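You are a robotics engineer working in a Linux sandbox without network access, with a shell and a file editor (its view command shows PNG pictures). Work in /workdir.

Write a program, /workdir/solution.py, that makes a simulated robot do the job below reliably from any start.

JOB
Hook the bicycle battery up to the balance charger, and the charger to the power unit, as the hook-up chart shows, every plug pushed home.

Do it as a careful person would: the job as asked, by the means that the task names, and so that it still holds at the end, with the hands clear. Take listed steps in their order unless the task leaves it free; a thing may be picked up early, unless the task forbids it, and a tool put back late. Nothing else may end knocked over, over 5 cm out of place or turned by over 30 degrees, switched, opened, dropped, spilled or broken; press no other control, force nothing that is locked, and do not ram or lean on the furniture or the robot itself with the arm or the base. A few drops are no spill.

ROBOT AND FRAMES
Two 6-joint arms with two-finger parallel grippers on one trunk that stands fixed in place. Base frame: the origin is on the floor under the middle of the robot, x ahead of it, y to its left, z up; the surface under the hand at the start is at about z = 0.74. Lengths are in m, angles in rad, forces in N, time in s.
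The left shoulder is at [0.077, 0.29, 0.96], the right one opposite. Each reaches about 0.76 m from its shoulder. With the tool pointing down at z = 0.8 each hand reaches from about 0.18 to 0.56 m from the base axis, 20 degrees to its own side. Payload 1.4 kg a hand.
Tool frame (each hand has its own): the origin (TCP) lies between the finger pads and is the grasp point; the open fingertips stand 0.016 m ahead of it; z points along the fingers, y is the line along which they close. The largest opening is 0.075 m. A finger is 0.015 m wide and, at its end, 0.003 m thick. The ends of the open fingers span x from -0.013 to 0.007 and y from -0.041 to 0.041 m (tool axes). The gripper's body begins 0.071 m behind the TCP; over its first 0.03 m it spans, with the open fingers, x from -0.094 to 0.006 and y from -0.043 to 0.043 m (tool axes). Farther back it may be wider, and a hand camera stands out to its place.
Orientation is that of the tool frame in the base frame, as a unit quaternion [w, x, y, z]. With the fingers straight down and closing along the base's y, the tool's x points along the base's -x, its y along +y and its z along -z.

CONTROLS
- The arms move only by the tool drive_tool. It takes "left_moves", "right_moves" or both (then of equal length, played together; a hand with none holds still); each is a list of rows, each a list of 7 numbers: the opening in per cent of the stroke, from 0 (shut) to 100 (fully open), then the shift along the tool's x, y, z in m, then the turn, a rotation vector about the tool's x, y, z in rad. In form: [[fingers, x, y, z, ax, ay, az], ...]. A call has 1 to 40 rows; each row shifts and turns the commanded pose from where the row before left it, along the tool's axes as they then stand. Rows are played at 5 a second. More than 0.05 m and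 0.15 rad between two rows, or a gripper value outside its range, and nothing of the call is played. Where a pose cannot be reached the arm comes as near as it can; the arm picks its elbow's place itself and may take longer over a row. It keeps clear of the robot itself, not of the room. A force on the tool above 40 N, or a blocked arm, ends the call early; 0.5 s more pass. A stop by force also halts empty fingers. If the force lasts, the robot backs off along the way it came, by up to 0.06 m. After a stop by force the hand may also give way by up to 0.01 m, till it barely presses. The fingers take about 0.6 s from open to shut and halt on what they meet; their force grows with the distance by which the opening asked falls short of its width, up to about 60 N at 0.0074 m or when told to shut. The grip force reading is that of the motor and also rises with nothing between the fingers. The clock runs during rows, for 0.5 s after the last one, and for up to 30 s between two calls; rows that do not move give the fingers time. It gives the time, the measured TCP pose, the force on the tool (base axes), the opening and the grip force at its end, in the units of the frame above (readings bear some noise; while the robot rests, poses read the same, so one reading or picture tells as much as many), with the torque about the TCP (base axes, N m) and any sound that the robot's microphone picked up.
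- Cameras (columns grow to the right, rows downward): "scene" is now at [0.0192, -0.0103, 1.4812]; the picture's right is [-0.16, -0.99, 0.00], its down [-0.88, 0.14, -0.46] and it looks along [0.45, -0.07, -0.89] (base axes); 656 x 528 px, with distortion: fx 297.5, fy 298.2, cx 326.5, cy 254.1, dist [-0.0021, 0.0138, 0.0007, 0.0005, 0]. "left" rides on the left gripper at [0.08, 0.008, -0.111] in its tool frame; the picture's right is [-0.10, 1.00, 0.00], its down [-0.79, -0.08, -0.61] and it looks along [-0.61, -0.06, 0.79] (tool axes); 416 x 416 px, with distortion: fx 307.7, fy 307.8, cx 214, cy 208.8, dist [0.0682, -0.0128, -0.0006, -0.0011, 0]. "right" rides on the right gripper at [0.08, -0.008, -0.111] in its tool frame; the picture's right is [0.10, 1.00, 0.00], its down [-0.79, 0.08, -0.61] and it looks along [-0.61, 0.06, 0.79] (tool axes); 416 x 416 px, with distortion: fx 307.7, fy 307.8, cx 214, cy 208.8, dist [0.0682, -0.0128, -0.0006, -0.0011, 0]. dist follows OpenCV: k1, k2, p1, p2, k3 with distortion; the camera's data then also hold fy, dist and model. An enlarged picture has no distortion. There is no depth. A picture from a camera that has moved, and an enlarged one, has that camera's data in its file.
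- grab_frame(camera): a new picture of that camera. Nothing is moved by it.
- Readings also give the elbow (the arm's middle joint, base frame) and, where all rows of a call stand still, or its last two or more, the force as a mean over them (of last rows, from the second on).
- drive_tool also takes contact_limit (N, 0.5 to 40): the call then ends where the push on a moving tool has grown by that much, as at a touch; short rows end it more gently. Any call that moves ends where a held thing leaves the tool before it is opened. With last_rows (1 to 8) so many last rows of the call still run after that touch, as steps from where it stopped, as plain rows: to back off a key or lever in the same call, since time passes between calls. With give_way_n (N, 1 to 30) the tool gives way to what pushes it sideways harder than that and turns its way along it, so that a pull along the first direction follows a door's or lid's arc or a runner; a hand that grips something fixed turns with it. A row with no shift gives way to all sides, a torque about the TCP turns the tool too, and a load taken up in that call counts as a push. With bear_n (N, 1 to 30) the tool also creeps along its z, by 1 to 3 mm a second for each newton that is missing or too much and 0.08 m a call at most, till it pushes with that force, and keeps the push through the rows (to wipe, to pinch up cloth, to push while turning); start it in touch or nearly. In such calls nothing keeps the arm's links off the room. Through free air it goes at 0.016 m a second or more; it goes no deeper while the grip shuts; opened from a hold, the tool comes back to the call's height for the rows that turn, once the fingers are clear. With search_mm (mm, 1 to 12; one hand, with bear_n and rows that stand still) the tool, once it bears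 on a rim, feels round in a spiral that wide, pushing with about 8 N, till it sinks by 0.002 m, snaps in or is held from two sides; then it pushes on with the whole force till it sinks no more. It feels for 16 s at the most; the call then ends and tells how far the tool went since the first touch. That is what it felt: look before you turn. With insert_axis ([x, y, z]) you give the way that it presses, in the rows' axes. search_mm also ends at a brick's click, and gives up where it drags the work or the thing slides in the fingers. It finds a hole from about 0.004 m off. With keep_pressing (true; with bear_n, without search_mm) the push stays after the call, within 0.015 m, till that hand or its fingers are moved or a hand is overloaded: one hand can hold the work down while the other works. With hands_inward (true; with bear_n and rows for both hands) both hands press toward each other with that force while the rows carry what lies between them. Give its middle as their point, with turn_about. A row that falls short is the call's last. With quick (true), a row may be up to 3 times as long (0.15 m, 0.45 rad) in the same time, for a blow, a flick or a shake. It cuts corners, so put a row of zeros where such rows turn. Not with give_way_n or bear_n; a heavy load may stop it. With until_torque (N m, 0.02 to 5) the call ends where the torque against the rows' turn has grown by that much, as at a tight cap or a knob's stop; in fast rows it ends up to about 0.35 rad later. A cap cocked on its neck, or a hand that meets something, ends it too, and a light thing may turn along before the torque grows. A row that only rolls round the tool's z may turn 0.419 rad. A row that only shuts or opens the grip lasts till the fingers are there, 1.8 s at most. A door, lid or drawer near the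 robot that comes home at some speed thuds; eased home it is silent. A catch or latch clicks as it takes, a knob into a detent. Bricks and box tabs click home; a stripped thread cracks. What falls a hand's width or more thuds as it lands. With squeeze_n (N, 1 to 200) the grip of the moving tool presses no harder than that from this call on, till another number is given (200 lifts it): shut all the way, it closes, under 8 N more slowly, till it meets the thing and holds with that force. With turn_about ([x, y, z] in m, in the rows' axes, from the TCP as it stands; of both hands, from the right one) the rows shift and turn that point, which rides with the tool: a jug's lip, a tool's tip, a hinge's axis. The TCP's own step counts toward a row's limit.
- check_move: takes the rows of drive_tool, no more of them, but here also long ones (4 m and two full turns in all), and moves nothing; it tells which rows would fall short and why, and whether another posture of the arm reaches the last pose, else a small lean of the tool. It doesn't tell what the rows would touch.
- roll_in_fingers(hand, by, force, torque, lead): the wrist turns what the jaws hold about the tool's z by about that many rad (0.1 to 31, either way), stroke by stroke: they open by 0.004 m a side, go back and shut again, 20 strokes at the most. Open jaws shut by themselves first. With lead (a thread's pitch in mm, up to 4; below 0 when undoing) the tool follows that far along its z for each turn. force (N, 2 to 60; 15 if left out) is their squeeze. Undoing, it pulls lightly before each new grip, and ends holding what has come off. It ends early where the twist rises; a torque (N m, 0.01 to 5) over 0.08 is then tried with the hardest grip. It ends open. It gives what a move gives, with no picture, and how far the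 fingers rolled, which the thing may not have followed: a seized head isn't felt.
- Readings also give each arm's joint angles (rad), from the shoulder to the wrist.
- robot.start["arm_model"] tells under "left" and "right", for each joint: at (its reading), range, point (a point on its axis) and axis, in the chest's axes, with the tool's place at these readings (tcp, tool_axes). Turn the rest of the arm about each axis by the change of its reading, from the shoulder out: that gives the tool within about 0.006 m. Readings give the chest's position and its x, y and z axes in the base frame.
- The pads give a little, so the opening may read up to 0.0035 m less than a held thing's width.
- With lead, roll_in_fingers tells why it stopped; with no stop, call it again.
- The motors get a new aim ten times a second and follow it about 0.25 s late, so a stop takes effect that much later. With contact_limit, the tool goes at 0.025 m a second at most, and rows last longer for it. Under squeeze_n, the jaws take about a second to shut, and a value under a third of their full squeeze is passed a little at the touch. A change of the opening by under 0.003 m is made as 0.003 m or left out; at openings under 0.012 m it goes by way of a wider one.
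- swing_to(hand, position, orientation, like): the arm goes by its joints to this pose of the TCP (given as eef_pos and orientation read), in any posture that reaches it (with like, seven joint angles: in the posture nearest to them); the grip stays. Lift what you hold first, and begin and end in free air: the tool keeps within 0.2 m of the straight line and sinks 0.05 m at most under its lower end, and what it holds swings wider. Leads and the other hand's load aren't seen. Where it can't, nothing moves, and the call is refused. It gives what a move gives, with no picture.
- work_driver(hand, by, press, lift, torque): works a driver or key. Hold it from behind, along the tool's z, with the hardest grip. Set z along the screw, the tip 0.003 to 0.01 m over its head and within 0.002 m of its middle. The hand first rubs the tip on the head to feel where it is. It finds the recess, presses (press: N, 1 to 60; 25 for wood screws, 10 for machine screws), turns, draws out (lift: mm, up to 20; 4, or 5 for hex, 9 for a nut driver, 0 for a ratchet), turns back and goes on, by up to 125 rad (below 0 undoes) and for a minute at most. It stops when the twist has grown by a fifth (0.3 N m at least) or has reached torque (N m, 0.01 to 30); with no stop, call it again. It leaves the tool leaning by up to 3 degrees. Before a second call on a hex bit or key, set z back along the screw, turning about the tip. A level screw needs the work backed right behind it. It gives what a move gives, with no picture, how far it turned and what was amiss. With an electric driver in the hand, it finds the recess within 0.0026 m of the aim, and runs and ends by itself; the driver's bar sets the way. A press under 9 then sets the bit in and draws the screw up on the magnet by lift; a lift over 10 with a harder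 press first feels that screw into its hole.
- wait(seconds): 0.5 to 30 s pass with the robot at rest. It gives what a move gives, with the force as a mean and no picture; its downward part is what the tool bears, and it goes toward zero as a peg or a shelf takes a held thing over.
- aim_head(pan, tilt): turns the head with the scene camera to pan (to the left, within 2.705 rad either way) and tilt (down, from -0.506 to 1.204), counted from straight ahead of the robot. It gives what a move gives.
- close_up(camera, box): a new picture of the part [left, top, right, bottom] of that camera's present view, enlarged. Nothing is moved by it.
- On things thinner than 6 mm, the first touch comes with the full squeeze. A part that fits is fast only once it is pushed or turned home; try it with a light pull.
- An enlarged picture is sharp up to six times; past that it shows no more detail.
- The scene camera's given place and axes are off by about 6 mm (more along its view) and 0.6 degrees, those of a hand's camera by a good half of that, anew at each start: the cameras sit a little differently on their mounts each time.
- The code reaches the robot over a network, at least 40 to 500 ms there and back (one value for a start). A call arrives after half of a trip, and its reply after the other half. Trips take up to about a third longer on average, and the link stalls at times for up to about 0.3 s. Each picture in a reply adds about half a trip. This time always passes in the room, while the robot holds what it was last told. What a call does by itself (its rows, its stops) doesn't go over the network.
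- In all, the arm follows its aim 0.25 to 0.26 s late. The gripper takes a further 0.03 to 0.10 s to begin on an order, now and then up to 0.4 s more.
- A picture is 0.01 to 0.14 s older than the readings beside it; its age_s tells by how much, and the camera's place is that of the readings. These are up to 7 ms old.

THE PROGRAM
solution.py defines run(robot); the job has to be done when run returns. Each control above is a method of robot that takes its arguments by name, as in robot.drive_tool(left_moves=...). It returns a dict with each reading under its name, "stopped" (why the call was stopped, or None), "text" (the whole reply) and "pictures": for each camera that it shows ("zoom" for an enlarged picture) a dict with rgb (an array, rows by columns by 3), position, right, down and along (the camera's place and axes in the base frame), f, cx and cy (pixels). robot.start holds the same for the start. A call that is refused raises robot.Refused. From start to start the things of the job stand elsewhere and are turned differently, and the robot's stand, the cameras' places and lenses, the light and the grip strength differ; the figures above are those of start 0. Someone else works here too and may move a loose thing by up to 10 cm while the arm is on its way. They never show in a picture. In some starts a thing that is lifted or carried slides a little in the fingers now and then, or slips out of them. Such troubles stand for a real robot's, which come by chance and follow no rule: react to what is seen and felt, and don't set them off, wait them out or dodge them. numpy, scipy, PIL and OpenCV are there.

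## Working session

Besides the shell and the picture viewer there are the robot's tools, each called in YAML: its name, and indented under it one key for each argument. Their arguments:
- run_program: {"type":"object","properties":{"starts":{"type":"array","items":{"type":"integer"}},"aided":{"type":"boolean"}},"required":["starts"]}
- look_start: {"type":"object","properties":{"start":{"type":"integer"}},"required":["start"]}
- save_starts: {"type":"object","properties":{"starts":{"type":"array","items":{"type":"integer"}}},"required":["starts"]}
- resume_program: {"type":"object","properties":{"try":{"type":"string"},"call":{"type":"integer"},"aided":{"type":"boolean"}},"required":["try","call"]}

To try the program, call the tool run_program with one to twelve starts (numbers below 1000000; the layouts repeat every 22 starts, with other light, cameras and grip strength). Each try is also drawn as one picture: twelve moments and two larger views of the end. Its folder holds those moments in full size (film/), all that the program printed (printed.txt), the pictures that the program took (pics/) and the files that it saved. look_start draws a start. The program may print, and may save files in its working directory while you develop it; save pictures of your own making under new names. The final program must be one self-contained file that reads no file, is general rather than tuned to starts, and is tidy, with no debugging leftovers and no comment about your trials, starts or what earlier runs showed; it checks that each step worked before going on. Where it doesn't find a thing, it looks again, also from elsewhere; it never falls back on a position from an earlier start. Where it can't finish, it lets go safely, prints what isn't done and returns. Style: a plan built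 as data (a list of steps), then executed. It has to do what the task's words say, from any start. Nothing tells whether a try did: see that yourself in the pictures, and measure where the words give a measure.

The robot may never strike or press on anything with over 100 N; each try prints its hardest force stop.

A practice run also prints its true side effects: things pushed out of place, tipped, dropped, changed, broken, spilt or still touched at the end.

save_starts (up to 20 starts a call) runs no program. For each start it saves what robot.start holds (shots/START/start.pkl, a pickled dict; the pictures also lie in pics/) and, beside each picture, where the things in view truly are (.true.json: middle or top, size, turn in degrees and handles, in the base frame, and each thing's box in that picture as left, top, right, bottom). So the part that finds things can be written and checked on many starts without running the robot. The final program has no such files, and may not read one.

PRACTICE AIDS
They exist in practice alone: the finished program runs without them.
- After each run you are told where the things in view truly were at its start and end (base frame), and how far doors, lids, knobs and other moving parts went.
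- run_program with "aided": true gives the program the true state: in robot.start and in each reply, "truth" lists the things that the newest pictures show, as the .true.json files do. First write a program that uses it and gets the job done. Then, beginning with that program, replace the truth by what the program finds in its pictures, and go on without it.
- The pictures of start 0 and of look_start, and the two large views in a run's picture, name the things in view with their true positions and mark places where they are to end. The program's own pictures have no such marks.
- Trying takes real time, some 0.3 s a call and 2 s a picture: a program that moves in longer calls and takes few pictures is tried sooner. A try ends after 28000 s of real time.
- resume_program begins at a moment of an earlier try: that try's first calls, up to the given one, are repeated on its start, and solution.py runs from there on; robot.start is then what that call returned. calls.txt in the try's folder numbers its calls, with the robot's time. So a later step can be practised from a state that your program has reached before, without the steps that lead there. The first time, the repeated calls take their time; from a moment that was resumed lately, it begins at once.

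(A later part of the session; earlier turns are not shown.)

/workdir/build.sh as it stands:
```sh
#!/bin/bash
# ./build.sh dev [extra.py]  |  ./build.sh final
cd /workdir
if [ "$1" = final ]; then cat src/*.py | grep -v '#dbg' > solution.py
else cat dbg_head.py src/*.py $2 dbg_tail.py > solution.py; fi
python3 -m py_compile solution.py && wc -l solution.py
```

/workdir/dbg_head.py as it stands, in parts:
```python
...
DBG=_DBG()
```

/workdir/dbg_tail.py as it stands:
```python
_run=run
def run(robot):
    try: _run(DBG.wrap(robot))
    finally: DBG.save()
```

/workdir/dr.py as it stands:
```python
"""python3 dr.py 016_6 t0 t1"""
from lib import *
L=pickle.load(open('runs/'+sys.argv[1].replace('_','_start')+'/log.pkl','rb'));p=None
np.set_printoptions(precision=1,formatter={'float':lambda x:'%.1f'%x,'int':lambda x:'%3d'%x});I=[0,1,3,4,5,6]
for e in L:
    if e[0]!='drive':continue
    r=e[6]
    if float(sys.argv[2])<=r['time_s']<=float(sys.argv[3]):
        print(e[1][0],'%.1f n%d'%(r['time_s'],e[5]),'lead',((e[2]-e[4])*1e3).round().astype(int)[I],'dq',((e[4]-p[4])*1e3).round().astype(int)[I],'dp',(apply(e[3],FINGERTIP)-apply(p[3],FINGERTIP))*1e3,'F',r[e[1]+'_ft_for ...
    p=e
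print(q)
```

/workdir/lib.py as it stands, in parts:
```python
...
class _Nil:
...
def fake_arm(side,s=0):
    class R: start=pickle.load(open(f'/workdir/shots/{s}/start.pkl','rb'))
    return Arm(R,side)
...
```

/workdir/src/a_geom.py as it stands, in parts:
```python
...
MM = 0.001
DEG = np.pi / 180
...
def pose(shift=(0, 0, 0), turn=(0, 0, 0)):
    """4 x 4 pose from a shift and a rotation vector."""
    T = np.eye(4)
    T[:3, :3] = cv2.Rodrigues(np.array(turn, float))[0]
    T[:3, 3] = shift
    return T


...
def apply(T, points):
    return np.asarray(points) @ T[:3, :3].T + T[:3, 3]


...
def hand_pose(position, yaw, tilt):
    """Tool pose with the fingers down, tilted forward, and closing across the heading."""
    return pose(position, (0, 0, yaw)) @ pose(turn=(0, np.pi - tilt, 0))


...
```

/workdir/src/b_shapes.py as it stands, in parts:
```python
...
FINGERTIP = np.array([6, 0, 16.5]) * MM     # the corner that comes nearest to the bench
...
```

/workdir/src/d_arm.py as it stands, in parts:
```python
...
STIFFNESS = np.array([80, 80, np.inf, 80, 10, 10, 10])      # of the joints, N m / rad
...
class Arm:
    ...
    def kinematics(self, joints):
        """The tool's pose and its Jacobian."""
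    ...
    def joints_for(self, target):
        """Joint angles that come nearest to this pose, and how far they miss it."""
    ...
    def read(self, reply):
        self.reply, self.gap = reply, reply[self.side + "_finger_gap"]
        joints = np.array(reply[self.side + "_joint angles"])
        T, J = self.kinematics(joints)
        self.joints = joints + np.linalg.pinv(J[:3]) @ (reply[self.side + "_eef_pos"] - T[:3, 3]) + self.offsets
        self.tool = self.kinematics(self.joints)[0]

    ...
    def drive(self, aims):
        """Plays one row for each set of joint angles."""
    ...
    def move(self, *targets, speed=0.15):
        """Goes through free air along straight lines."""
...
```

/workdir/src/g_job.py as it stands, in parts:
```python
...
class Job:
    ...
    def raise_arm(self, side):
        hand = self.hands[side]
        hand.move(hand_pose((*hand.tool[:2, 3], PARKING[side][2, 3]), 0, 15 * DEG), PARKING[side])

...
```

```bash
cd /workdir; cat > fr.py <<'E'
from lib import *
I=[0,1,3,4,5,6]
for s in range(8):
    L=pickle.load(open(f'runs/016_start{s}/log.pkl','rb'))
    for side in('left','right'):
        D=[e for e in L if e[0]=='drive' and e[1]==side];R=[]
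        for p,e in zip(D,D[1:]):
            r=e[6];dq=(e[4]-p[4])[I]*1e3;lead=(e[2]-e[4])[I]*1e3
            z=apply(e[3],FINGERTIP)[2]
            if e[5]<=4 and abs(dq).max()<40 and r[side+'_finger_gap']<0.021 and abs(p[6][side+'_finger_gap']-r[side+'_finger_gap'])<1e-3 and z>0.748: R.append((dq,lead))
        if not R: continue
        dq,lead=np.array(R).transpose(1,0,2);o=[]
        for j in range(6):
            a=lead[dq[:,j]>1.5,j];b=lead[dq[:,j]<-1.5,j]
            f=lambda a:'%5.1f±%3.1f'%(np.median(a),a.std()) if len(a)>1 else '    -    '
            o.append(f(a)+' '+f(b))
        print(s,side[0],'%3d'%len(R),' |'.join(o))
E
python3 fr.py
```

```text
0 l  37  10.0±3.6   4.2±2.3 | 18.8±2.2  -5.3±6.4 |  1.7±8.6 -10.3±4.8 |  4.3±7.4  -4.6±7.9 | 10.1±6.0  -0.3±7.4 |  4.6±5.6  -0.1±3.7
0 r  22   2.6±1.9  -3.1±3.0 | 18.1±2.4  -8.7±9.6 | -5.6±0.8 -11.3±5.6 |  7.4±8.5     -     |  6.8±2.5  -7.9±5.4 |  4.1±2.6  -3.1±5.7
1 l  46  -1.6±2.9  -4.3±3.5 | 14.6±3.8 -15.1±4.4 |  3.7±2.0  -7.3±8.2 | -1.8±6.9  -6.0±7.2 |  7.3±3.7  -3.0±6.2 |  1.2±4.3  -7.1±3.6
1 r  18  -3.0±1.2  -2.4±1.5 | 14.5±5.3 -12.4±2.4 |  8.2±0.0  -9.1±3.0 |  9.6±6.5  -8.0±3.5 |  5.0±4.5  -0.9±6.7 |  0.8±2.7  -7.9±4.0
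2 l  32  -2.7±2.3  -8.8±4.7 | 23.0±5.5 -17.7±8.8 | -5.5±5.6  -3.1±5.4 |  8.0±7.7  -5.1±6.3 | -1.5±11.3 -11.0±6.2 |  6.5±2.9   4.9±2.9
2 r  40   9.9±6.7  -4.2±3.2 | 10.6±5.2 -15.4±7.0 | 11.8±6.4  -7.5±5.2 |  6.9±10.3  -8.7±7.4 |  3.2±8.4  -5.0±7.0 |  5.8±4.4  -3.9±6.4
3 l  28  -2.1±8.4  -3.4±6.2 | 13.2±7.2 -16.5±2.7 |  3.8±0.7 -14.1±4.4 |  6.5±6.4  -2.7±4.5 |  2.9±2.8  -2.2±5.1 |  3.4±5.6  -0.6±4.0
3 r  27  -0.2±2.2  -2.1±2.9 | 17.1±1.1 -12.4±3.4 |  5.5±1.8  -8.9±6.2 |  4.0±7.1  -5.4±6.1 |  8.0±4.1  -4.6±4.2 |  4.5±2.0  -1.6±4.1
4 l  24  -0.1±1.7  -3.7±3.0 | 14.5±5.0 -21.5±5.9 | 10.1±4.5  -3.2±4.2 |  0.5±5.9  -4.3±18.3 |  4.3±3.3 -11.5±7.8 |  2.7±4.3  -6.5±4.3
4 r  32  -1.9±2.6  -3.3±3.3 | 17.9±6.2 -16.0±10.5 |  6.9±6.8  -9.1±9.0 |  0.8±9.3 -10.7±17.8 |  6.5±3.2 -14.2±10.0 |  2.5±4.4  -1.8±3.9
5 l  27     -       4.7±4.3 | 19.8±4.7 -10.4±2.0 |  3.0±4.9  -7.4±6.8 |  2.4±8.2  -3.5±5.8 |  3.8±3.4  -1.9±7.3 |  0.4±3.1  -1.7±7.0
5 r  16   0.5±3.0   0.3±1.5 | 10.9±0.5 -17.8±0.9 |    -      -6.9±5.8 | -0.5±5.7  -2.7±1.2 |  6.6±3.3  -0.1±3.9 |  1.1±3.2  -3.1±2.6
6 l  64   0.1±1.2  -0.4±1.6 | 17.6±8.4 -17.9±7.0 | 14.7±6.2   4.4±8.3 | -4.7±6.2 -12.2±6.0 |  5.7±4.1  -0.6±6.0 |  1.2±5.5  -4.6±4.1
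6 r  28  -6.3±1.5  -6.9±2.1 | 10.9±9.6 -20.4±1.6 | 13.0±9.7  -5.9±7.4 | -0.1±7.7  -3.0±6.2 |  5.1±7.2  -2.9±5.4 | -4.5±2.6 -11.7±2.9
7 l  54   8.3±3.7   0.8±4.3 | 16.0±10.6 -14.0±12.1 |  4.1±8.8 -10.7±7.7 |  5.1±8.0  -8.7±4.2 |  7.7±8.1  -3.2±6.8 |  9.3±3.9   3.4±4.3
7 r  30  -4.3±1.5  -7.4±1.7 | 17.6±11.6  -7.6±12.6 | -2.5±2.8 -14.9±12.8 |  9.4±10.4  -1.7±3.8 |  6.7±3.9  -0.7±4.1 | -0.2±3.9  -5.5±4.8
```

```bash
cd /workdir; python3 dr.py 016_3 125 190; echo; python3 dr.py 016_1 364 408
```

```text
r 128.1 n7 lead [ -7  14 -13   4 -14  -9] dq [-46  93 -129  26 -14 -33] dp [30.7 -1.9 -9.6] F [-3.1, -2.6, 0.3]
r 129.8 n2 lead [ -8  15 -17  13 -11  -9] dq [ -7  20 -36  12  -3  -6] dp [6.9 1.4 -0.3] F [-4.9, -3.3, 0.3]
r 131.0 n2 lead [ -6 -10  -6  -5  -6  -5] dq [ -6  -1 -18  24  -7  -7] dp [2.0 -1.0 4.2] F [-0.5, 1.1, -0.1]
r 132.3 n2 lead [ -4   4   7 -12   9   3] dq [ -1   1   2  -9   2   0] dp [1.5 0.3 -0.3] F [1.0, 1.0, 0.8]
r 133.9 n2 lead [ -2  16  -2  -4  14   6] dq [  0   0   0  -1   0   2] dp [0.1 0.1 -0.2] F [0.0, 0.2, 0.7]
r 135.2 n2 lead [ -3  14  -3  -3   9   3] dq [  1   1   0   0   8   4] dp [0.1 -0.7 -0.5] F [-1.9, -2.4, 0.8]
r 138.8 n11 lead [ -9  15 -16  -3   0  -9] dq [ -5  23 -33  24  -7  -2] dp [1.8 -0.1 -3.7] F [-4.6, -2.2, 0.3]
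r 142.5 n15 lead [-18   3 -18 -85  44  -6] dq [ -2   5 -15  14   0  -4] dp [1.2 -0.6 0.9] F [-7.9, -3.0, 1.4]
r 146.4 n13 lead [ -2 -25   9 -16  14   8] dq [  4 -11  31 -29   6   2] dp [-2.3 -0.1 -1.5] F [2.7, 2.0, -1.4]
r 148.7 n7 lead [  4 -23  10 -12   8   8] dq [ 45 -111 181 -61  27  49] dp [-34.6 -2.8 6.6] F [3.2, 1.5, -1.8]
r 151.4 n6 lead [ -5  16 -12   6 -10  -6] dq [-36  72 -119  29 -14 -31] dp [27.2 1.2 -3.1] F [-2.1, -1.6, 0.5]
r 153.2 n2 lead [ -5  17 -19  14 -10  -8] dq [ -7  22 -35  12  -4  -7] dp [6.2 0.7 -1.5] F [-3.4, -1.9, 0.6]
r 154.6 n2 lead [ -2  11  -7  -3  -9  -8] dq [  0  -1 -19  23  -3  -2] dp [0.7 1.5 4.2] F [0.1, 1.5, -0.8]
r 155.8 n2 lead [ -2  16   5 -13  -7  -7] dq [  0   1   2  -5  -2   0] dp [0.1 0.7 -0.6] F [-0.7, 0.0, 0.2]
r 157.6 n2 lead [ -3  11   6 -14  -1  -4] dq [  2   0   1   0   4   0] dp [-0.4 -0.3 -0.3] F [-0.9, 0.8, 0.2]
r 158.8 n2 lead [ -2  11   2  -7  -4   0] dq [ -2   1   6 -10  -9  -4] dp [-0.1 0.5 -1.5] F [-2.1, -1.3, 0.8]
r 162.8 n13 lead [ -7  11 -12  -9  11  -5] dq [ -7  31 -41  34  -2  -7] dp [2.2 -2.5 -5.5] F [-4.0, -1.5, 1.2]
r 166.6 n15 lead [-17 -24 -18 -87  40   1] dq [ -2   2 -11  10   0   2] dp [1.6 -0.1 1.7] F [-4.4, 0.2, -0.6]
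r 170.7 n13 lead [  2 -21   1  -6  14  10] dq [  2 -16  37 -37   0   0] dp [-1.4 0.2 -0.2] F [0.7, 2.1, -1.1]
r 173.1 n8 lead [  7 -20   6  -8  13  16] dq [ 46 -111 179 -56  21  42] dp [-35.6 -2.1 6.9] F [3.9, 2.0, -1.7]
r 175.8 n6 lead [ -3  13 -12  10  -8  -1] dq [-35  75 -124  33 -10 -28] dp [27.4 1.3 -3.5] F [-2.6, -1.9, -0.2]
r 177.5 n2 lead [ -2  17 -20  18  -7  -2] dq [ -7  20 -33  11  -4  -7] dp [5.9 0.8 -1.1] F [-2.5, -1.7, 0.4]
r 178.7 n2 lead [  3  -9 -11   5   1   7] dq [  1  -2 -16  23   2   2] dp [0.3 0.7 4.1] F [-2.1, -1.4, 0.1]
r 179.9 n2 lead [  3   9   0  -4  -5   9] dq [  0   1   1  -3  -4   0] dp [-0.2 0.9 -0.6] F [-1.7, -1.2, 0.8]
r 183.7 n12 lead [ -8  25 -21  -6  -5  -8] dq [ -2  14 -30  27  -1  -2] dp [1.6 0.1 -0.2] F [-4.7, -1.7, 2.0]
r 187.5 n15 lead [-17  12 -16 -90  27   0] dq [ -3  10 -22  16   0  -9] dp [2.4 -0.2 0.5] F [-6.5, -2.6, 2.3]
[0.7 0.9 0.0 1.4 0.5 1.9 0.6]

l 366.1 n7 lead [ -9  18 -20  17 -10 -14] dq [-49 105 -154  56 -31 -32] dp [29.6 0.2 -10.8] F [-2.1, 1.4, 0.9]
l 367.3 n2 lead [ -9  16 -19  11 -12 -10] dq [-14  17 -18   1  -4 -19] dp [6.4 4.0 -3.0] F [-2.9, 1.9, 0.3]
l 368.2 n2 lead [-10  17 -21  15 -15 -12] dq [ -1   0  -2   0   0   0] dp [0.9 -0.3 0.8] F [-2.5, 2.1, 0.6]
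l 369.2 n2 lead [ -8  15 -14  13 -11 -14] dq [ -4   5 -11   6  -9  -1] dp [1.5 -0.5 0.0] F [-4.0, 1.6, 0.8]
l 370.3 n2 lead [ -7 -15   9  -5   3  -9] dq [ -2  -2  -5   6   2  -6] dp [1.2 0.7 2.0] F [1.9, -1.4, -0.3]
l 371.3 n2 lead [ -5 -13   3  -5  -4   1] dq [  0   1  15  -8   0   0] dp [-2.8 2.5 -3.9] F [-1.6, -0.3, -0.1]
l 372.2 n2 lead [ -4 -15  -3  -2  -3   3] dq [  0  -1   0   0  -2   0] dp [0.0 -0.2 0.4] F [1.1, -1.2, -1.8]
l 373.4 n2 lead [ -5 -18  -7   1   5   1] dq [  2   0  -2   2   2   4] dp [-0.0 -1.1 0.7] F [0.6, -0.7, -1.9]
l 374.3 n2 lead [ -5 -19  -5  -1   3  -6] dq [ -2  -1   1  -1   0  -2] dp [0.6 1.1 0.0] F [-0.3, -1.0, -1.6]
l 375.3 n2 lead [ -5 -18  -8   1   4   0] dq [  2  -2   0   0   1   0] dp [-0.1 -1.1 0.9] F [1.3, -2.2, -1.2]
l 376.4 n2 lead [ -3 -18  -8   4   8   0] dq [  1   0   0   0   0   0] dp [-0.1 -0.3 -0.1] F [1.6, -1.4, -1.8]
l 377.4 n2 lead [ -4 -19  -8   6   8  -2] dq [  1  -1   0  -1   2   2] dp [0.3 -0.6 0.8] F [0.8, -0.7, -1.7]
l 380.3 n11 lead [-11  23 -17  -7  -4 -10] dq [ -6   8 -35  33  -5  -7] dp [3.7 0.0 3.5] F [-4.8, 1.9, 1.3]
l 383.9 n15 lead [-20  15 -20 -91  39  -5] dq [ -3   4 -13  16   1  -7] dp [1.1 1.7 1.0] F [-7.3, 1.5, 1.2]
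l 387.2 n13 lead [-10  -9   2  -8  15   6] dq [  2 -15  36 -43  -3   2] dp [-0.3 -1.5 0.2] F [1.4, -3.0, 0.3]
l 389.4 n8 lead [  7 -17   5 -12  15  11] dq [ 45 -97 172 -47  23  50] dp [-37.3 5.6 1.2] F [2.8, -2.4, -0.6]
l 391.5 n6 lead [ -4  14 -12  12  -4  -8] dq [-38  76 -119  22 -16 -31] dp [28.5 -2.3 -4.4] F [-2.1, 2.1, 0.1]
l 392.8 n3 lead [ -4  16 -11   5  -4  -8] dq [ -4  24 -49  31  -5  -7] dp [5.6 -2.6 0.3] F [-4.3, 2.8, 1.6]
l 393.8 n2 lead [ -1  15  -1  -6   6  -4] dq [  1   6  -2   0   5   0] dp [0.1 0.9 -2.0] F [-2.9, 3.0, 0.8]
l 394.8 n2 lead [ -2  11   4  -9  -5  -4] dq [  2  -1   0   0  -5   0] dp [-1.0 -1.5 0.2] F [0.3, 0.1, 0.7]
l 395.9 n2 lead [  1  -7   3  -9  10  -7] dq [ -1  -2   9  -7   1  -2] dp [-0.5 1.3 -1.1] F [1.0, -1.7, -0.7]
l 396.9 n2 lead [  2   9  -6  -1  12  -2] dq [  1   2   1  -3  -1   0] dp [-0.5 -0.5 -1.3] F [-0.3, 0.4, 0.9]
l 397.8 n2 lead [  1 -10  -8   1  11  -2] dq [  0  -4  -1   2   3   0] dp [0.6 0.1 1.9] F [0.0, -0.3, -1.2]
l 399.0 n2 lead [  0  -7 -10   6   7   2] dq [  2   1   0  -1   0   0] dp [-0.6 -1.0 -0.2] F [0.8, -1.4, -1.5]
l 399.9 n2 lead [  0 -13 -11   9   8   2] dq [ -2  -1   0   0   0   0] dp [0.7 0.6 0.4] F [-0.1, 0.3, -0.9]
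l 400.9 n2 lead [  1  -8 -12  12   9   3] dq [  1   1   0   0   0   0] dp [-0.3 -0.4 -0.2] F [0.5, -0.5, -1.2]
l 403.7 n10 lead [ -6  20 -21   5   1  -6] dq [ -6  14 -33  25  -7  -9] dp [3.6 -0.3 0.7] F [-2.8, 1.8, 0.4]
l 407.2 n15 lead [-17  10 -20 -82  42  -3] dq [ -2   7 -17  21   4  -3] dp [0.9 1.7 0.4] F [-5.6, 0.7, 0.8]
[0.7 0.9 0.0 1.5 0.4 1.9 0.6]
```

```bash
cd /workdir; cat > fr2.py <<'E'
from lib import *
I=[0,1,3,4,5,6];R=[]
for s in range(8):
    L=pickle.load(open(f'runs/016_start{s}/log.pkl','rb'))
    for k,side in enumerate(('left','right')):
        D=[e for e in L if e[0]=='drive' and e[1]==side];ep=0
        for p,e in zip(D,D[1:]):
            r=e[6];dq=(e[4]-p[4])[I]*1e3;lead=(e[2]-e[4])[I]*1e3;l0=(p[2]-p[4])[I]*1e3
            z=apply(e[3],FINGERTIP)[2]
            if z>.85: ep+=1
            if e[5]<=3 and abs(dq).max()<50 and r[side+'_finger_gap']<0.021 and abs(p[6][side+'_finger_gap']-r[side+'_finger_gap'])<1e-3 and z>0.748 and abs(l0).max()<35: R.append((dq,lead,l0,np.full(6,s*1000+k*500+ep)))
dq,lead,l0,ep=np.array(R).transpose(1,0,2);da=dq+lead-l0;print(len(dq))
np.set_printoptions(precision=2,suppress=True,linewidth=200)
for j in range(6):
    m=abs(dq[:,j])>2;o=[i for i in range(6) if i!=j]
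    X=np.column_stack([np.ones(m.sum()),np.sign(dq[m,j]),dq[m,j],lead[m][:,o],l0[m][:,o]]);y=lead[m,j]
    c=np.linalg.lstsq(X,y,rcond=None)[0];c2=np.linalg.lstsq(X[:,:3],y,rcond=None)[0]
    print(I[j],m.sum(),c2,'%.1f'%(y-X[:,:3]@c2).std(),'|',c[:3],c[3:8],c[8:],'%.1f'%(y-X@c).std())
for j in (1,2,3):
    print('joint',I[j]); x=(da+l0)[:,j]
    for a in range(-40,40,4):
        m=(x>=a)&(x<a+4)
        if m.sum()>1: print(a+2,m.sum(),np.percentile(dq[m,j],[0,15,50,85,100]).round(0))
E
python3 fr2.py
```

```text
441
0 149 [-0.15  2.7   0.02] 5.0 | [-0.06  1.35 -0.19] [-0.02 -0.01  0.06  0.25  0.24] [ 0.04  0.07 -0.02 -0.03  0.32] 3.4
1 144 [ 0.02 14.34  0.08] 6.2 | [-0.52 13.62  0.03] [-0.08 -0.35 -0.23 -0.04  0.15] [ 0.27 -0.03 -0.01 -0.15 -0.1 ] 5.6
3 207 [1.75 7.61 0.12] 7.9 | [-0.03  5.02 -0.11] [ 0.02 -0.16 -0.78 -0.03  0.07] [-0.14  0.04 -0.02  0.03 -0.02] 5.0
4 262 [-1.59  3.61  0.23] 6.9 | [-1.07  1.12  0.11] [-0.03 -0.02 -0.67 -0.02 -0.09] [-0.07  0.02  0.15 -0.05  0.1 ] 4.7
5 202 [-1.01  6.77 -0.  ] 5.9 | [-1.11  6.    0.03] [ 1.04 -0.08 -0.26 -0.14 -0.24] [-0.44  0.05  0.08 -0.11 -0.18] 4.8
6 190 [-0.14  3.64  0.07] 5.2 | [-0.19  3.02  0.11] [ 0.77  0.03  0.05  0.1  -0.13] [-0.07 -0.01 -0.05 -0.16 -0.14] 3.6
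joint 1
-34 4 [-8. -7. -6. -2.  0.]
-30 3 [-5. -4. -1. -1. -1.]
-26 15 [-5. -3. -2. -0. -0.]
-22 24 [-6. -3. -1. -0.  0.]
-18 33 [-6. -3. -1. -0.  1.]
-14 35 [-4. -2. -1.  0.  2.]
-10 45 [-4. -2. -1.  0.  1.]
-6 27 [-3. -1. -0.  1.  1.]
-2 20 [-3. -1. -0.  0.  1.]
2 21 [-1. -1. -0.  1.  1.]
6 15 [-1. -1.  0.  1.  2.]
10 23 [-2. -1.  0.  2.  4.]
14 41 [-2. -0.  1.  3.  8.]
18 31 [-0. -0.  1.  4.  7.]
22 24 [-1.  0.  1.  4. 16.]
26 23 [ 0.  0.  2.  6. 14.]
30 14 [ 8.  9. 14. 20. 21.]
34 15 [ 9. 16. 20. 23. 26.]
38 16 [10. 17. 21. 24. 27.]
joint 3
-38 5 [-41. -31. -23. -15. -11.]
-34 7 [-30. -27. -27. -17. -13.]
-30 8 [-27. -21. -16. -13.  -9.]
-26 12 [-29. -20. -14. -11.  -3.]
-22 17 [-31. -16.  -7.  -4.  -0.]
-18 24 [-13. -12.  -8.  -5.   1.]
-14 24 [-22.  -9.  -6.  -0.   1.]
-10 35 [-23.  -4.  -1.   0.   1.]
-6 42 [-10.  -3.  -0.   0.   1.]
-2 44 [-6. -4. -1.  0.  2.]
2 47 [-8. -1. -0.  1.  3.]
6 55 [-10.  -0.   1.   2.   6.]
10 35 [-2. -0.  1.  4.  9.]
14 19 [-1. -0.  0.  2.  6.]
18 8 [-1. -0.  1.  4.  4.]
22 7 [-6. -2.  3. 10. 10.]
26 7 [-0.  2. 10. 13. 19.]
38 2 [11. 13. 17. 21. 22.]
joint 4
-26 4 [-23. -17.  -9.  -3.   0.]
-22 9 [-12.  -8.  -3.  -0.   0.]
-18 21 [-13. -10.  -5.  -0.   0.]
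-14 28 [-10.  -6.  -2.  -0.   1.]
-10 37 [-8. -6. -2.  0.  2.]
-6 48 [-9. -4. -0.  1.  6.]
-2 55 [-4. -1.  0.  2.  8.]
2 36 [-2. -0.  1.  5. 16.]
6 42 [-4. -1.  2.  7. 12.]
10 36 [-0.  0.  4. 10. 14.]
14 26 [-0.  0.  7. 11. 17.]
18 26 [ 0.  5. 12. 17. 24.]
22 16 [ 3.  7. 11. 17. 28.]
26 20 [ 1.  9. 15. 21. 23.]
30 8 [11. 17. 22. 26. 27.]
34 13 [15. 16. 23. 27. 31.]
38 7 [19. 24. 29. 32. 36.]
```

```bash
cd /workdir; cat > fr3.py <<'E'
from lib import *
L=pickle.load(open('runs/'+sys.argv[1].replace('_','_start')+'/log.pkl','rb'));p=None
np.set_printoptions(precision=1,formatter={'float':lambda x:'%.1f'%x,'int':lambda x:'%3d'%x});I=[0,1,3,4,5,6]
A={s:fake_arm(s,int(sys.argv[1].split('_')[1])%22) for s in('left','right')}
for e in L:
    if e[0]!='drive':continue
    r=e[6]
    if float(sys.argv[2])<=r['time_s']<=float(sys.argv[3]):
        J=A[e[1]].kinematics(np.array(r[e[1]+'_joint angles']))[1];t=-J.T@np.r_[r[e[1]+'_ft_force'],r[e[1]+'_torque']]/STIFFNESS
        f=lambda x:(x*1e3).round().astype(int)[I]
        print(e[1][0],'%.1f n%d'%(r['time_s'],e[5]),'da',f(e[2]-p[2]),'dq',f(e[4]-p[4]),'lead',f(e[2]-e[4]),'tau',f(t))
    p=e
E
python3 fr3.py 016_3 125 136; python3 fr3.py 016_3 150 160;  python3 fr3.py 016_1 364 378; python3 fr3.py 016_6 60 100
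```

```text
r 128.1 n7 da [-47  90 -145  46 -30 -42] dq [-46  93 -129  26 -14 -33] lead [ -7  14 -13   4 -14  -9] tau [  3  -7 -17 -88  -7   3]
r 129.8 n2 da [ -8  21 -41  21   0  -5] dq [ -7  20 -36  12  -3  -6] lead [ -8  15 -17  13 -11  -9] tau [  0 -11 -25 -129  -6  11]
r 131.0 n2 da [ -4 -26  -7   5  -2  -4] dq [ -6  -1 -18  24  -7  -7] lead [ -6 -10  -6  -5  -6  -5] tau [ -7  -1   0   1  17  -3]
r 132.3 n2 da [  2  15  14 -15  17   8] dq [ -1   1   2  -9   2   0] lead [ -4   4   7 -12   9   3] tau [ -1   7   8  32   2  -4]
r 133.9 n2 da [  1  12  -8   7   5   6] dq [  0   0   0  -1   0   2] lead [ -2  16  -2  -4  14   6] tau [ -1   4   3   6   3   1]
r 135.2 n2 da [  0   0  -1   1   3   0] dq [  1   1   0   0   8   4] lead [ -3  14  -3  -3   9   3] tau [  5  -2 -10 -59 -13  15]
r 151.4 n6 da [-45 111 -141  48 -33 -46] dq [-36  72 -119  29 -14 -31] lead [ -5  16 -12   6 -10  -6] tau [  2  -3 -10 -58  -8   1]
r 153.2 n2 da [ -8  23 -41  19  -3  -9] dq [ -7  22 -35  12  -4  -7] lead [ -5  17 -19  14 -10  -8] tau [ -2  -5 -15 -83   2   3]
r 154.6 n2 da [  4  -7  -7   6  -3  -2] dq [  0  -1 -19  23  -3  -2] lead [ -2  11  -7  -3  -9  -8] tau [ -7  -3   2  18  15  -7]
r 155.8 n2 da [  0   5  14 -15   1   1] dq [  0   1   2  -5  -2   0] lead [ -2  16   5 -13  -7  -7] tau [ -2  -1  -3 -20   1   0]
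r 157.6 n2 da [  1  -5   2  -2  10   4] dq [  2   0   1   0   4   0] lead [ -3  11   6 -14  -1  -4] tau [ -7   0  -1  -9  18   0]
r 158.8 n2 da [ -2   1   2  -3 -12   0] dq [ -2   1   6 -10  -9  -4] lead [ -2  11   2  -7  -4   0] tau [ -1  -1  -8 -51   1   5]
l 366.1 n7 da [-52 106 -170  75 -44 -38] dq [-49 105 -154  56 -31 -32] lead [ -9  18 -20  17 -10 -14] tau [ -1   1  -7 -42  -4   5]
l 367.3 n2 da [-14  15 -17  -5  -6 -15] dq [-14  17 -18   1  -4 -19] lead [ -9  16 -19  11 -12 -10] tau [ -1  -5 -14 -70  -2   5]
l 368.2 n2 da [ -2   1  -5   4  -4  -2] dq [ -1   0  -2   0   0   0] lead [-10  17 -21  15 -15 -12] tau [  1  -3 -12 -66  -8   7]
l 369.2 n2 da [ -2   2  -3   4  -4  -2] dq [ -4   5 -11   6  -9  -1] lead [ -8  15 -14  13 -11 -14] tau [ -7  -3 -14 -76  13   2]
l 370.3 n2 da [ -1 -31  18 -13  15  -1] dq [ -2  -2  -5   6   2  -6] lead [ -7 -15   9  -5   3  -9] tau [  1   4  10  53   4 -10]
l 371.3 n2 da [  1   2   9  -8  -6  10] dq [  0   1  15  -8   0   0] lead [ -5 -13   3  -5  -4   1] tau [ -7  -3  -5 -27  15   0]
l 372.2 n2 da [  1  -3  -6   3  -1   2] dq [  0  -1   0   0  -2   0] lead [ -4 -15  -3  -2  -3   3] tau [ -1  -7   1  20   6  -6]
l 373.4 n2 da [  1  -4  -6   4  10   1] dq [  2   0  -2   2   2   4] lead [ -5 -18  -7   1   5   1] tau [ -1 -10  -3   0  11  -2]
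l 374.3 n2 da [ -2  -1   4  -2  -2  -9] dq [ -2  -1   1  -1   0  -2] lead [ -5 -19  -5  -1   3  -6] tau [ -6  -9  -4  -4  22  -5]
l 375.3 n2 da [  3   0  -3   1   2   6] dq [  2  -2   0   0   1   0] lead [ -5 -18  -8   1   4   0] tau [ -6  -3   6  39  23  -5]
l 376.4 n2 da [  2   1  -1   3   4   0] dq [  1   0   0   0   0   0] lead [ -3 -18  -8   4   8   0] tau [ -1  -7   2  26  11  -5]
l 377.4 n2 da [  0  -3   0   2   2   0] dq [  1  -1   0  -1   2   2] lead [ -4 -19  -8   6   8  -2] tau [ -1  -8  -1  10   9  -2]
l 60.9 n5 da [ -2  15  37 -52  -9  -4] dq [ -1  15  13 -34  -6   2] lead [  0  17  13 -13  -7   5] tau [ -2  12   9  27   0  -2]
l 62.7 n6 da [  0  22  10  -1   0  -3] dq [  1   7  11 -13   0   0] lead [ -1  32  12   0  -7   2] tau [ -3  16 -10 -121 -10  21]
l 64.1 n2 da [  0   0   0   0   0   0] dq [ -1   0   0   5   6  -2] lead [  0  32  13  -5 -13   4] tau [  4  24   6 -34 -26  14]
l 65.5 n4 da [  1 -72 -36  52  12   1] dq [  1 -18  -2  33   1  -2] lead [  0 -21 -21  13  -2   7] tau [  0 -18 -11 -20   8  -3]
l 68.6 n11 da [-26 -63 150 -128 -59 -165] dq [-22 -106 123 -112 -59 -155] lead [ -3  22   7  -2  -2  -3] tau [ -4   6   2  -7   9  -2]
l 71.0 n7 da [-48 101 -160  46 -28 -38] dq [-47  99 -131  24 -23 -35] lead [ -4  23 -22  19  -8  -6] tau [ -5  -4 -13 -76   9   5]
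l 72.4 n3 da [-10  23 -44  21  12  -6] dq [-10  33 -71  36   0  -7] lead [ -3  13   4   4   5  -5] tau [ -8   3  12  74  25 -14]
l 73.3 n2 da [  1 -32  16 -11   1  -3] dq [ -1  -1  10  -7   0  -1] lead [ -1 -17  11   0   5  -6] tau [ -5  -3   4  39  16 -10]
l 74.3 n2 da [  1  -3   5   7  -1  -2] dq [  1   0   6   1   0   1] lead [ -1 -20  10   6   5  -9] tau [ -9   1  11  75  25 -14]
l 75.4 n2 da [ -1  -4  -8   6   5  -2] dq [ -1  -2   0   8   2  -3] lead [ -2 -23   1   4   8  -8] tau [ -6  -5  11  98  27 -18]
l 76.4 n2 da [  0  -3  -1  -8  -7   3] dq [  0   0   0   0  -2   2] lead [ -1 -26  -1  -4   3  -7] tau [  1 -12  -7 -14   2   0]
l 77.4 n2 da [ -1  -3  -1  -2   8  -5] dq [  0  -5  -3   1   2  -2] lead [ -2 -24   1  -7   8 -10] tau [ -5  -9   0  28  17 -11]
l 80.7 n13 da [-12  56 -54  28 -18 -11] dq [ -6  15 -46  29 -10 -14] lead [ -8  18  -8  -8   1  -7] tau [ -3  -4 -28 -192   3  17]
l 84.3 n15 da [-13  -3 -17 -67  46   8] dq [ -3   8 -22  20   0   0] lead [-18   7  -3 -95  46   1] tau [-21 -14 -29 -171  50   7]
l 87.4 n12 da [ 15 -38  54  40 -27   5] dq [  2  -7  38 -41   3   3] lead [ -5 -24  13 -14  16   4] tau [ -6  -4   6  55  19  -7]
l 89.5 n8 da [ 57 -129 228 -82  22  51] dq [ 48 -133 233 -97  30  44] lead [  4 -21   8   1   8  11] tau [  5   0   9  61  -9  -4]
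l 91.6 n6 da [-43 117 -156  55 -29 -46] dq [-34  81 -143  39 -14 -31] lead [ -5  14  -5  16  -8  -4] tau [ -2  -5 -15 -92   0   9]
l 93.0 n3 da [ -6  29 -55  28  -6  -5] dq [ -9  33 -67  38 -11  -4] lead [ -2  10   7   6  -2  -5] tau [ -3  -3   0  11   4 -11]
l 93.9 n2 da [  5   3  15  -2  17   8] dq [  3   8  -6  16   9   4] lead [  0   5  28 -13   6   0] tau [  0  -6 -15 -89  -1  13]
l 94.9 n2 da [ -3 -31  10 -12 -17  -8] dq [  0  -2  11 -10  -5  -2] lead [ -3 -25  27 -14  -6  -6] tau [ -3  -6   7  66  12 -10]
l 96.0 n2 da [  4  -5   6  -1   8   8] dq [  1  -1   3  -4   0   0] lead [  0 -29  29 -11   2   2] tau [ -3   5  17 106   8 -11]
l 97.0 n2 da [ -1  -3   3   3  -1   1] dq [  0  -7  11  -2   0   0] lead [ -1 -26  20  -6   0   3] tau [ -4   2  12  82  13 -14]
l 98.0 n2 da [  0  26 -13   3  -1   1] dq [ -2   1   2  -3  -2   0] lead [  1  -1   5  -1   2   4] tau [  7 -12 -19 -101 -24  19]
l 99.1 n2 da [  1  -2  -3   2   1  -1] dq [  1   0  -8   3   2   0] lead [  1  -3  11  -2   1   3] tau [  4 -10 -16 -86 -16  14]
l 100.0 n2 da [ -1   2  10  -4  -9   1] dq [  1   1  -1   3   0   0] lead [ -1  -1  22  -8  -7   3] tau [  1  -9 -13 -66  -4   9]
```

```bash
cd /workdir; cat e1.py; echo ------; cat e2.py; for r in 008_start0 009_start0 010_start1 011_start1 012_start0; do echo $r; tail -22 runs/$r/solution.py | head -18| cut -c1-170; done; tail -3 runs/016_start3/calls.txt | cut -c1-300
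```

```text
MOUNT={'left':np.array([[-0.0972, -0.7867, -0.6097, 0.0803], [0.9953, -0.0769, -0.0595, 0.0078], [-0.0001, -0.6125, 0.7904, -0.1107], [0.0, 0.0, 0.0, 1.0]]),'right':np.array([[0.0974, -0.7867, -0.6096, 0.0803], [0.9952, 0.0772, 0.0594, -0.0078], [0.0003, -0.6125, 0.7905, -0.1103], [0.0, 0.0, 0.0, 1.0]])}
for _m in MOUNT.values(): _m[:3,:3]=Rotation.from_matrix(_m[:3,:3]).as_matrix()
def true_dev(t): return pose((*t['centre'][:2],.74),(0,0,np.radians(t['yaw']+90)))@pose((-.05,0,0))
def run(robot):
    arms={h:Arm(robot,h) for h in('left','right')}
    for h,p in (('left',(.22,.43,1.03)),('right',(.26,-.32,1.03))): arms[h].move(hand_pose(p,0,20*DEG))
    robot.aim_head(pan=.05,tilt=1.0)
    tr=robot.start['truth']
    D=true_dev([t for t in tr if 'charger' in t['name']][0]);sh=DEVICES['charger'].shape
    a=arms['left'];a.opening=.02
    H=D@hand_pose((-.06,.027,.06),0,30*DEG)
    a.move(pose((0,0,.05))@H,H)
    rng=np.random.default_rng(0);T=None
    for i in range(24):
        tg=pose(rng.normal(0,.002 if i<14 else .0007,3))@H
        o=[]
        for k in range(4):
            a.settle(tg,tries=1,tolerance=.0002);o.append((a.tool-tg)[:3,3]*1e3)
        p=robot.close_up(camera='left',box=[90,40,340,290])['pictures']['zoom']
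        v=View(p['rgb'],p['f'],(p['cx'],p['cy']),a.tool@MOUNT['left']);v.cover(hand_shape(a.gap),a.tool,.005)
        if T is None:
            G=[v.camera@pose((0,0,d),(0,0,b*DEG))@inverse(v.camera)@D for d in (-.012,0,.012) for b in (-4,-2,0,2,4)]
            T=v.search(sh,G,.03,4)[0][1]
        q,T=v.fit(sh,T,D,spread(15,4),(10,8,6,4,3,2,1.5,1.5))
        DBG.p(*o,'|',q,offset(D,T)*np.r_[[1e3]*3,[57.3]*3])
        DBG.rec('fit',T,a.tool,a.joints,a.leads.copy())
    DBG.p(a.leads*1e3)
------
MOUNT={'left':np.array([[-0.0972, -0.7867, -0.6097, 0.0803], [0.9953, -0.0769, -0.0595, 0.0078], [-0.0001, -0.6125, 0.7904, -0.1107], [0.0, 0.0, 0.0, 1.0]]),'right':np.array([[0.0974, -0.7867, -0.6096, 0.0803], [0.9952, 0.0772, 0.0594, -0.0078], [0.0003, -0.6125, 0.7905, -0.1103], [0.0, 0.0, 0.0, 1.0]])}
for _m in MOUNT.values(): _m[:3,:3]=Rotation.from_matrix(_m[:3,:3]).as_matrix()
def true_dev(t): return pose((*t['centre'][:2],.74),(0,0,np.radians(t['yaw']+90)))@pose((-.05,0,0))
def run(robot):
    arms={h:Arm(robot,h) for h in('left','right')}
    for h,p in (('left',(.22,.43,1.03)),('right',(.26,-.32,1.03))): arms[h].move(hand_pose(p,0,20*DEG))
    robot.aim_head(pan=.05,tilt=1.0)
    tr=robot.start['truth']
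    D=true_dev([t for t in tr if 'charger' in t['name']][0]);sh=DEVICES['charger'].shape
    a=arms['left'];a.opening=.02
    H=D@hand_pose((-.06,.027,.06),0,30*DEG)
    a.move(pose((0,0,.05))@H,H)
    rng=np.random.default_rng(0);T=None
    for A0,A1,n,hold in ((1.2,.3,4,1),(1.5,0.2,8,1),(2.5,.3,8,1),(2.5,.3,14,1),(4,.5,14,1),(1.5,.2,7,2)):
      E=[];F=[]
      for i in range(12):
        tg=pose(rng.normal(0,.0015,3))@H;goal=a.joints_for(tg)[0]
        a.drive([a.kinematics(goal+STICKING*x*(-1)**k*np.array([1,1,0,-1,1,1,1]))[0] for k,x in enumerate(np.linspace(A0,A1,n)) for _ in range(hold)]+[tg],quick=True) if A0>3 else a.drive([a.kinematics(goal+STICKING*x*(-1)**k*np.array([1,1,0,-1,1,1,1]))[0] for k,x in enumerate(np.linspace(A0,A1,n)) for _ in range(hold)]+[tg])
        E.append((a.tool-tg)[:3,3]*1e3)
        p=robot.close_up(camera='left',box=[90,40,340,290])['pictures']['zoom']
        v=View(p['rgb'],p['f'],(p['cx'],p['cy']),a.tool@MOUNT['left']);v.cover(hand_shape(a.gap),a.tool,.005)
        if T is None:
            G=[v.camera@pose((0,0,d),(0,0,b*DEG))@inverse(v.camera)@D for d in (-.012,0,.012) for b in (-4,-2,0,2,4)]
            T=v.search(sh,G,.03,4)[0][1]
        q,T=v.fit(sh,T,D,spread(15,4),(10,8,6,4,3,2,1.5,1.5))
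        F.append((D@inverse(T)@a.tool-tg)[:3,3]*1e3)
      DBG.p(A0,A1,n,hold,np.mean(E,0),np.std(E,0),'true',np.std(F,0))
008_start0
    a=arms['left'];a.opening=.02
    H=D@hand_pose((-.06,.027,.06),0,30*DEG)
    a.move(pose((0,0,.05))@H,H)
    rng=np.random.default_rng(0);T=None
    for i in range(30):
        tg=pose(rng.normal(0,.002 if i<20 else .0007,3))@H
        o=[]
        for k in range(4):
            a.settle(tg,tries=1,tolerance=.0002);o.append((a.tool-tg)[:3,3]*1e3)
        p=robot.close_up(camera='left',box=[90,40,340,290])['pictures']['zoom']
        v=View(p['rgb'],p['f'],(p['cx'],p['cy']),a.tool@MOUNT['left']);v.cover(hand_shape(a.gap),a.tool,.005)
        if T is None:
            G=[v.camera@pose((0,0,d),(0,0,b*DEG))@inverse(v.camera)@D for d in (-.012,0,.012) for b in (-4,-2,0,2,4)]
            T=v.search(sh,G,.03,4)[0][1]
        q,T=v.fit(sh,T,D,spread(15,4),(10,8,6,4,3,2,1.5,1.5))
        DBG.p(*o,'|',q,offset(D,T)*np.r_[[1e3]*3,[57.3]*3])
        DBG.rec('fit',T,a.tool,a.joints,a.leads.copy())
    DBG.p(a.leads*1e3)
009_start0
    a=arms['left'];a.opening=.02
    H=D@hand_pose((-.06,.027,.06),0,30*DEG)
    a.move(pose((0,0,.05))@H,H)
    rng=np.random.default_rng(0);T=None
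    for i in range(30):
        tg=pose(rng.normal(0,.002 if i<20 else .0007,3))@H
        o=[]
        for k in range(4):
            a.settle(tg,tries=1,tolerance=.0002);o.append((a.tool-tg)[:3,3]*1e3)
        p=robot.close_up(camera='left',box=[90,40,340,290])['pictures']['zoom']
        v=View(p['rgb'],p['f'],(p['cx'],p['cy']),a.tool@MOUNT['left']);v.cover(hand_shape(a.gap),a.tool,.005)
        if T is None:
            G=[v.camera@pose((0,0,d),(0,0,b*DEG))@inverse(v.camera)@D for d in (-.012,0,.012) for b in (-4,-2,0,2,4)]
            T=v.search(sh,G,.03,4)[0][1]
        q,T=v.fit(sh,T,D,spread(15,4),(10,8,6,4,3,2,1.5,1.5))
        DBG.p(*o,'|',q,offset(D,T)*np.r_[[1e3]*3,[57.3]*3])
        DBG.rec('fit',T,a.tool,a.joints,a.leads.copy())
    DBG.p(a.leads*1e3)
010_start1
    a=arms['left'];a.opening=.02
    H=D@hand_pose((-.06,.027,.06),0,30*DEG)
    a.move(pose((0,0,.05))@H,H)
    rng=np.random.default_rng(0);T=None
    for i in range(24):
        tg=pose(rng.normal(0,.002 if i<14 else .0007,3))@H
        o=[]
        for k in range(4):
            a.settle(tg,tries=1,tolerance=.0002);o.append((a.tool-tg)[:3,3]*1e3)
        p=robot.close_up(camera='left',box=[90,40,340,290])['pictures']['zoom']
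        v=View(p['rgb'],p['f'],(p['cx'],p['cy']),a.tool@MOUNT['left']);v.cover(hand_shape(a.gap),a.tool,.005)
        if T is None:
            G=[v.camera@pose((0,0,d),(0,0,b*DEG))@inverse(v.camera)@D for d in (-.012,0,.012) for b in (-4,-2,0,2,4)]
            T=v.search(sh,G,.03,4)[0][1]
        q,T=v.fit(sh,T,D,spread(15,4),(10,8,6,4,3,2,1.5,1.5))
        DBG.p(*o,'|',q,offset(D,T)*np.r_[[1e3]*3,[57.3]*3])
        DBG.rec('fit',T,a.tool,a.joints,a.leads.copy())
    DBG.p(a.leads*1e3)
011_start1
def run(robot):
    arms={h:Arm(robot,h) for h in('left','right')}
    for h,p in (('left',(.22,.43,1.03)),('right',(.26,-.32,1.03))): arms[h].move(hand_pose(p,0,20*DEG))
    robot.aim_head(pan=.05,tilt=1.0)
    tr=robot.start['truth']
    D=true_dev([t for t in tr if 'charger' in t['name']][0]);sh=DEVICES['charger'].shape
    a=arms['left'];a.opening=.02
    H=D@hand_pose((-.06,.027,.06),0,30*DEG)
    a.move(pose((0,0,.05))@H,H)
    q0=a.joints_for(H)[0];rng=np.random.default_rng(0)
    sg=np.array([1,1,0,-1,1,1,1])
    for x in np.r_[np.arange(0,2.5,.125),np.arange(2.5,-2.5,-.125)]:
        a.drive(a.line(a.aim,a.kinematics(q0+sg*STICKING*x)[0],.05))
    for n in (8,):
      for i in range(40):
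        goal=q0+rng.normal(0,.003,7)*abs(sg)
        A=a.kinematics(goal+a.lead_for(goal-a.joints))[0];w=offset(a.aim,A)
        a.drive([a.aim@pose(w[:3]*k/n,w[3:]*k/n) for k in range(1,n+1)])
012_start0
    a=arms['left'];a.opening=.02
    H=D@hand_pose((-.06,.027,.06),0,30*DEG)
    a.move(pose((0,0,.05))@H,H)
    rng=np.random.default_rng(0);T=None
    for A0,A1,n,hold in ((1.2,.3,4,1),(1.5,0.2,8,1),(2.5,.3,8,1),(2.5,.3,14,1),(4,.5,14,1),(1.5,.2,7,2)):
      E=[];F=[]
      for i in range(12):
        tg=pose(rng.normal(0,.0015,3))@H;goal=a.joints_for(tg)[0]
        a.drive([a.kinematics(goal+STICKING*x*(-1)**k*np.array([1,1,0,-1,1,1,1]))[0] for k,x in enumerate(np.linspace(A0,A1,n)) for _ in range(hold)]+[tg],quick=True) if 
        E.append((a.tool-tg)[:3,3]*1e3)
        p=robot.close_up(camera='left',box=[90,40,340,290])['pictures']['zoom']
        v=View(p['rgb'],p['f'],(p['cx'],p['cy']),a.tool@MOUNT['left']);v.cover(hand_shape(a.gap),a.tool,.005)
        if T is None:
            G=[v.camera@pose((0,0,d),(0,0,b*DEG))@inverse(v.camera)@D for d in (-.012,0,.012) for b in (-4,-2,0,2,4)]
            T=v.search(sh,G,.03,4)[0][1]
        q,T=v.fit(sh,T,D,spread(15,4),(10,8,6,4,3,2,1.5,1.5))
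        F.append((D@inverse(T)@a.tool-tg)[:3,3]*1e3)
      DBG.p(A0,A1,n,hold,np.mean(E,0),np.std(E,0),'true',np.std(F,0))
431 737.9 s close_up
432 738.5 s close_up
433 738.9 s close_up
```

```bash
cd /workdir; cat > e4.py <<'E'
def run(robot):
    job=Job(robot)
    for s in('left','right'): job.raise_arm(s)
    a=job.hands['left'];a.opening=.02;I=[0,1,3,4,5,6]
    H=lambda x:hand_pose((.48+x*MM,.08,.87),0,30*DEG)
    f=lambda x:' '.join('%4.0f'%v for v in (x*1e3)[I])
    for step,n,rows in ((.5,60,1),(2,18,1),(2,18,1),(2,18,4),(6,7,1),(6,7,1),(6,7,8)):
        a.move(H(-40));a.move(H(0),speed=.04);lead=a.aim-a.joints_for(H(0))[0]
        DBG.p('STEP',step,rows)
        for k in range(n):
            q=a.joints;g=a.joints_for(H(k*step))[0]+lead
            a.drive(list(np.linspace(a.aim,g,rows+1)[1:])+[g])
            DBG.p('%4.1f'%(k*step),f(a.aim-a.joints),'|',f(a.joints-q),'|',np.round((a.tool@pose(FINGERTIP)-H(k*step)@pose(FINGERTIP))[:3,3]*1e3,1))
E
./build.sh dev e4.py
```

```text
1177 solution.py
```

run_program:
  starts: [3,6]
  aided: true

```text
start 3: the program ran to its end; ended at 226 s after 151 calls; force stops 0; side effects: none; picture: runs/017_start3/film.png
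truly, at the start (base frame, m): red lead middle [0.235, 0.172, 0.741]; red plug middle [0.321, 0.256, 0.746], turned -69.0 degrees; red plug middle [0.355, 0.168, 0.746], turned -69.0 degrees; black lead middle [0.308, 0.19, 0.744]; black plug middle [0.43, 0.193, 0.746], turned -113.0 degrees; black plug middle [0.393, 0.107, 0.746], turned -113.0 degrees; yellow lead middle [0.347, -0.051, 0.747]; yellow plug middle [0.424, 0.035, 0.746], turned -65.0 degrees; yellow plug middle [0.463, -0.051, 0.746], turned -65.0 degrees; white lead middle [0.253, -0.065, 0.742]; white plug middle [0.354, -0.006, 0.746], turned -83.0 degrees; white plug middle [0.365, -0.099, 0.746], turned -83.0 degrees; green power unit middle [0.544, 0.33, 0.775], turned -86.0 degrees; grey bicycle battery middle [0.547, -0.177, 0.78], turned -89.0 degrees; blue balance charger middle [0.551, 0.072, 0.761], turned -88.0 degrees; teal cell middle [0.315, 0.523, 0.755], turned -90.0 degrees
truly, at the end (base frame, m): red lead middle [0.235, 0.172, 0.741]; red plug middle [0.321, 0.256, 0.746], turned -69.0 degrees; red plug middle [0.355, 0.168, 0.746], turned -69.0 degrees; black lead middle [0.308, 0.19, 0.744]; black plug middle [0.43, 0.193, 0.746], turned -113.0 degrees; black plug middle [0.393, 0.107, 0.746], turned -113.0 degrees; yellow lead middle [0.347, -0.051, 0.747]; yellow plug middle [0.424, 0.035, 0.746], turned -65.0 degrees; yellow plug middle [0.463, -0.051, 0.746], turned -65.0 degrees; white lead middle [0.253, -0.065, 0.742]; white plug middle [0.354, -0.006, 0.746], turned -83.0 degrees; white plug middle [0.365, -0.099, 0.746], turned -83.0 degrees; blue balance charger middle [0.551, 0.072, 0.761], turned -88.0 degrees; hook-up chart middle [0.747, 0.025, 0.873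], turned -92.0 degrees; grey bicycle battery middle [0.547, -0.177, 0.78], turned -89.0 degrees; green power unit middle [0.544, 0.33, 0.775], turned -86.0 degrees

start 6: the program ran to its end; ended at 187 s after 151 calls; force stops 0; side effects: none; picture: runs/017_start6/film.png
truly, at the start (base frame, m): red lead middle [0.377, 0.138, 0.743]; red plug middle [0.491, 0.178, 0.746], turned -94.0 degrees; red plug middle [0.484, 0.084, 0.746], turned -94.0 degrees; black lead middle [0.338, 0.008, 0.743]; black plug middle [0.407, 0.106, 0.746], turned -58.0 degrees; black plug middle [0.457, 0.026, 0.746], turned -58.0 degrees; yellow lead middle [0.392, -0.088, 0.744]; yellow plug middle [0.491, -0.023, 0.746], turned -79.0 degrees; yellow plug middle [0.505, -0.116, 0.746], turned -82.0 degrees; white lead middle [0.385, -0.121, 0.743]; white plug middle [0.491, -0.071, 0.746], turned -87.0 degrees; white plug middle [0.494, -0.165, 0.746], turned -88.0 degrees; green power unit middle [0.605, 0.276, 0.775], turned -89.0 degrees; teal cell middle [0.365, 0.473, 0.755], turned -90.0 degrees; grey bicycle battery middle [0.592, -0.225, 0.78], turned -97.0 degrees; blue balance charger middle [0.597, 0.019, 0.761], turned -88.0 degrees
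truly, at the end (base frame, m): red lead middle [0.377, 0.138, 0.743]; red plug middle [0.491, 0.178, 0.746], turned -94.0 degrees; red plug middle [0.484, 0.084, 0.746], turned -94.0 degrees; black lead middle [0.338, 0.008, 0.743]; black plug middle [0.407, 0.106, 0.746], turned -58.0 degrees; black plug middle [0.457, 0.026, 0.746], turned -58.0 degrees; yellow lead middle [0.392, -0.088, 0.744]; yellow plug middle [0.491, -0.023, 0.746], turned -79.0 degrees; yellow plug middle [0.505, -0.116, 0.746], turned -82.0 degrees; white lead middle [0.385, -0.121, 0.743]; white plug middle [0.491, -0.071, 0.746], turned -87.0 degrees; white plug middle [0.494, -0.165, 0.746], turned -88.0 degrees; blue balance charger middle [0.597, 0.019, 0.761], turned -88.0 degrees; green power unit middle [0.605, 0.276, 0.775], turned -89.0 degrees; grey bicycle battery middle [0.592, -0.225, 0.78], turned -97.0 degrees; hook-up chart middle [0.863, 0.019, 0.873], turned -90.0 degrees
```

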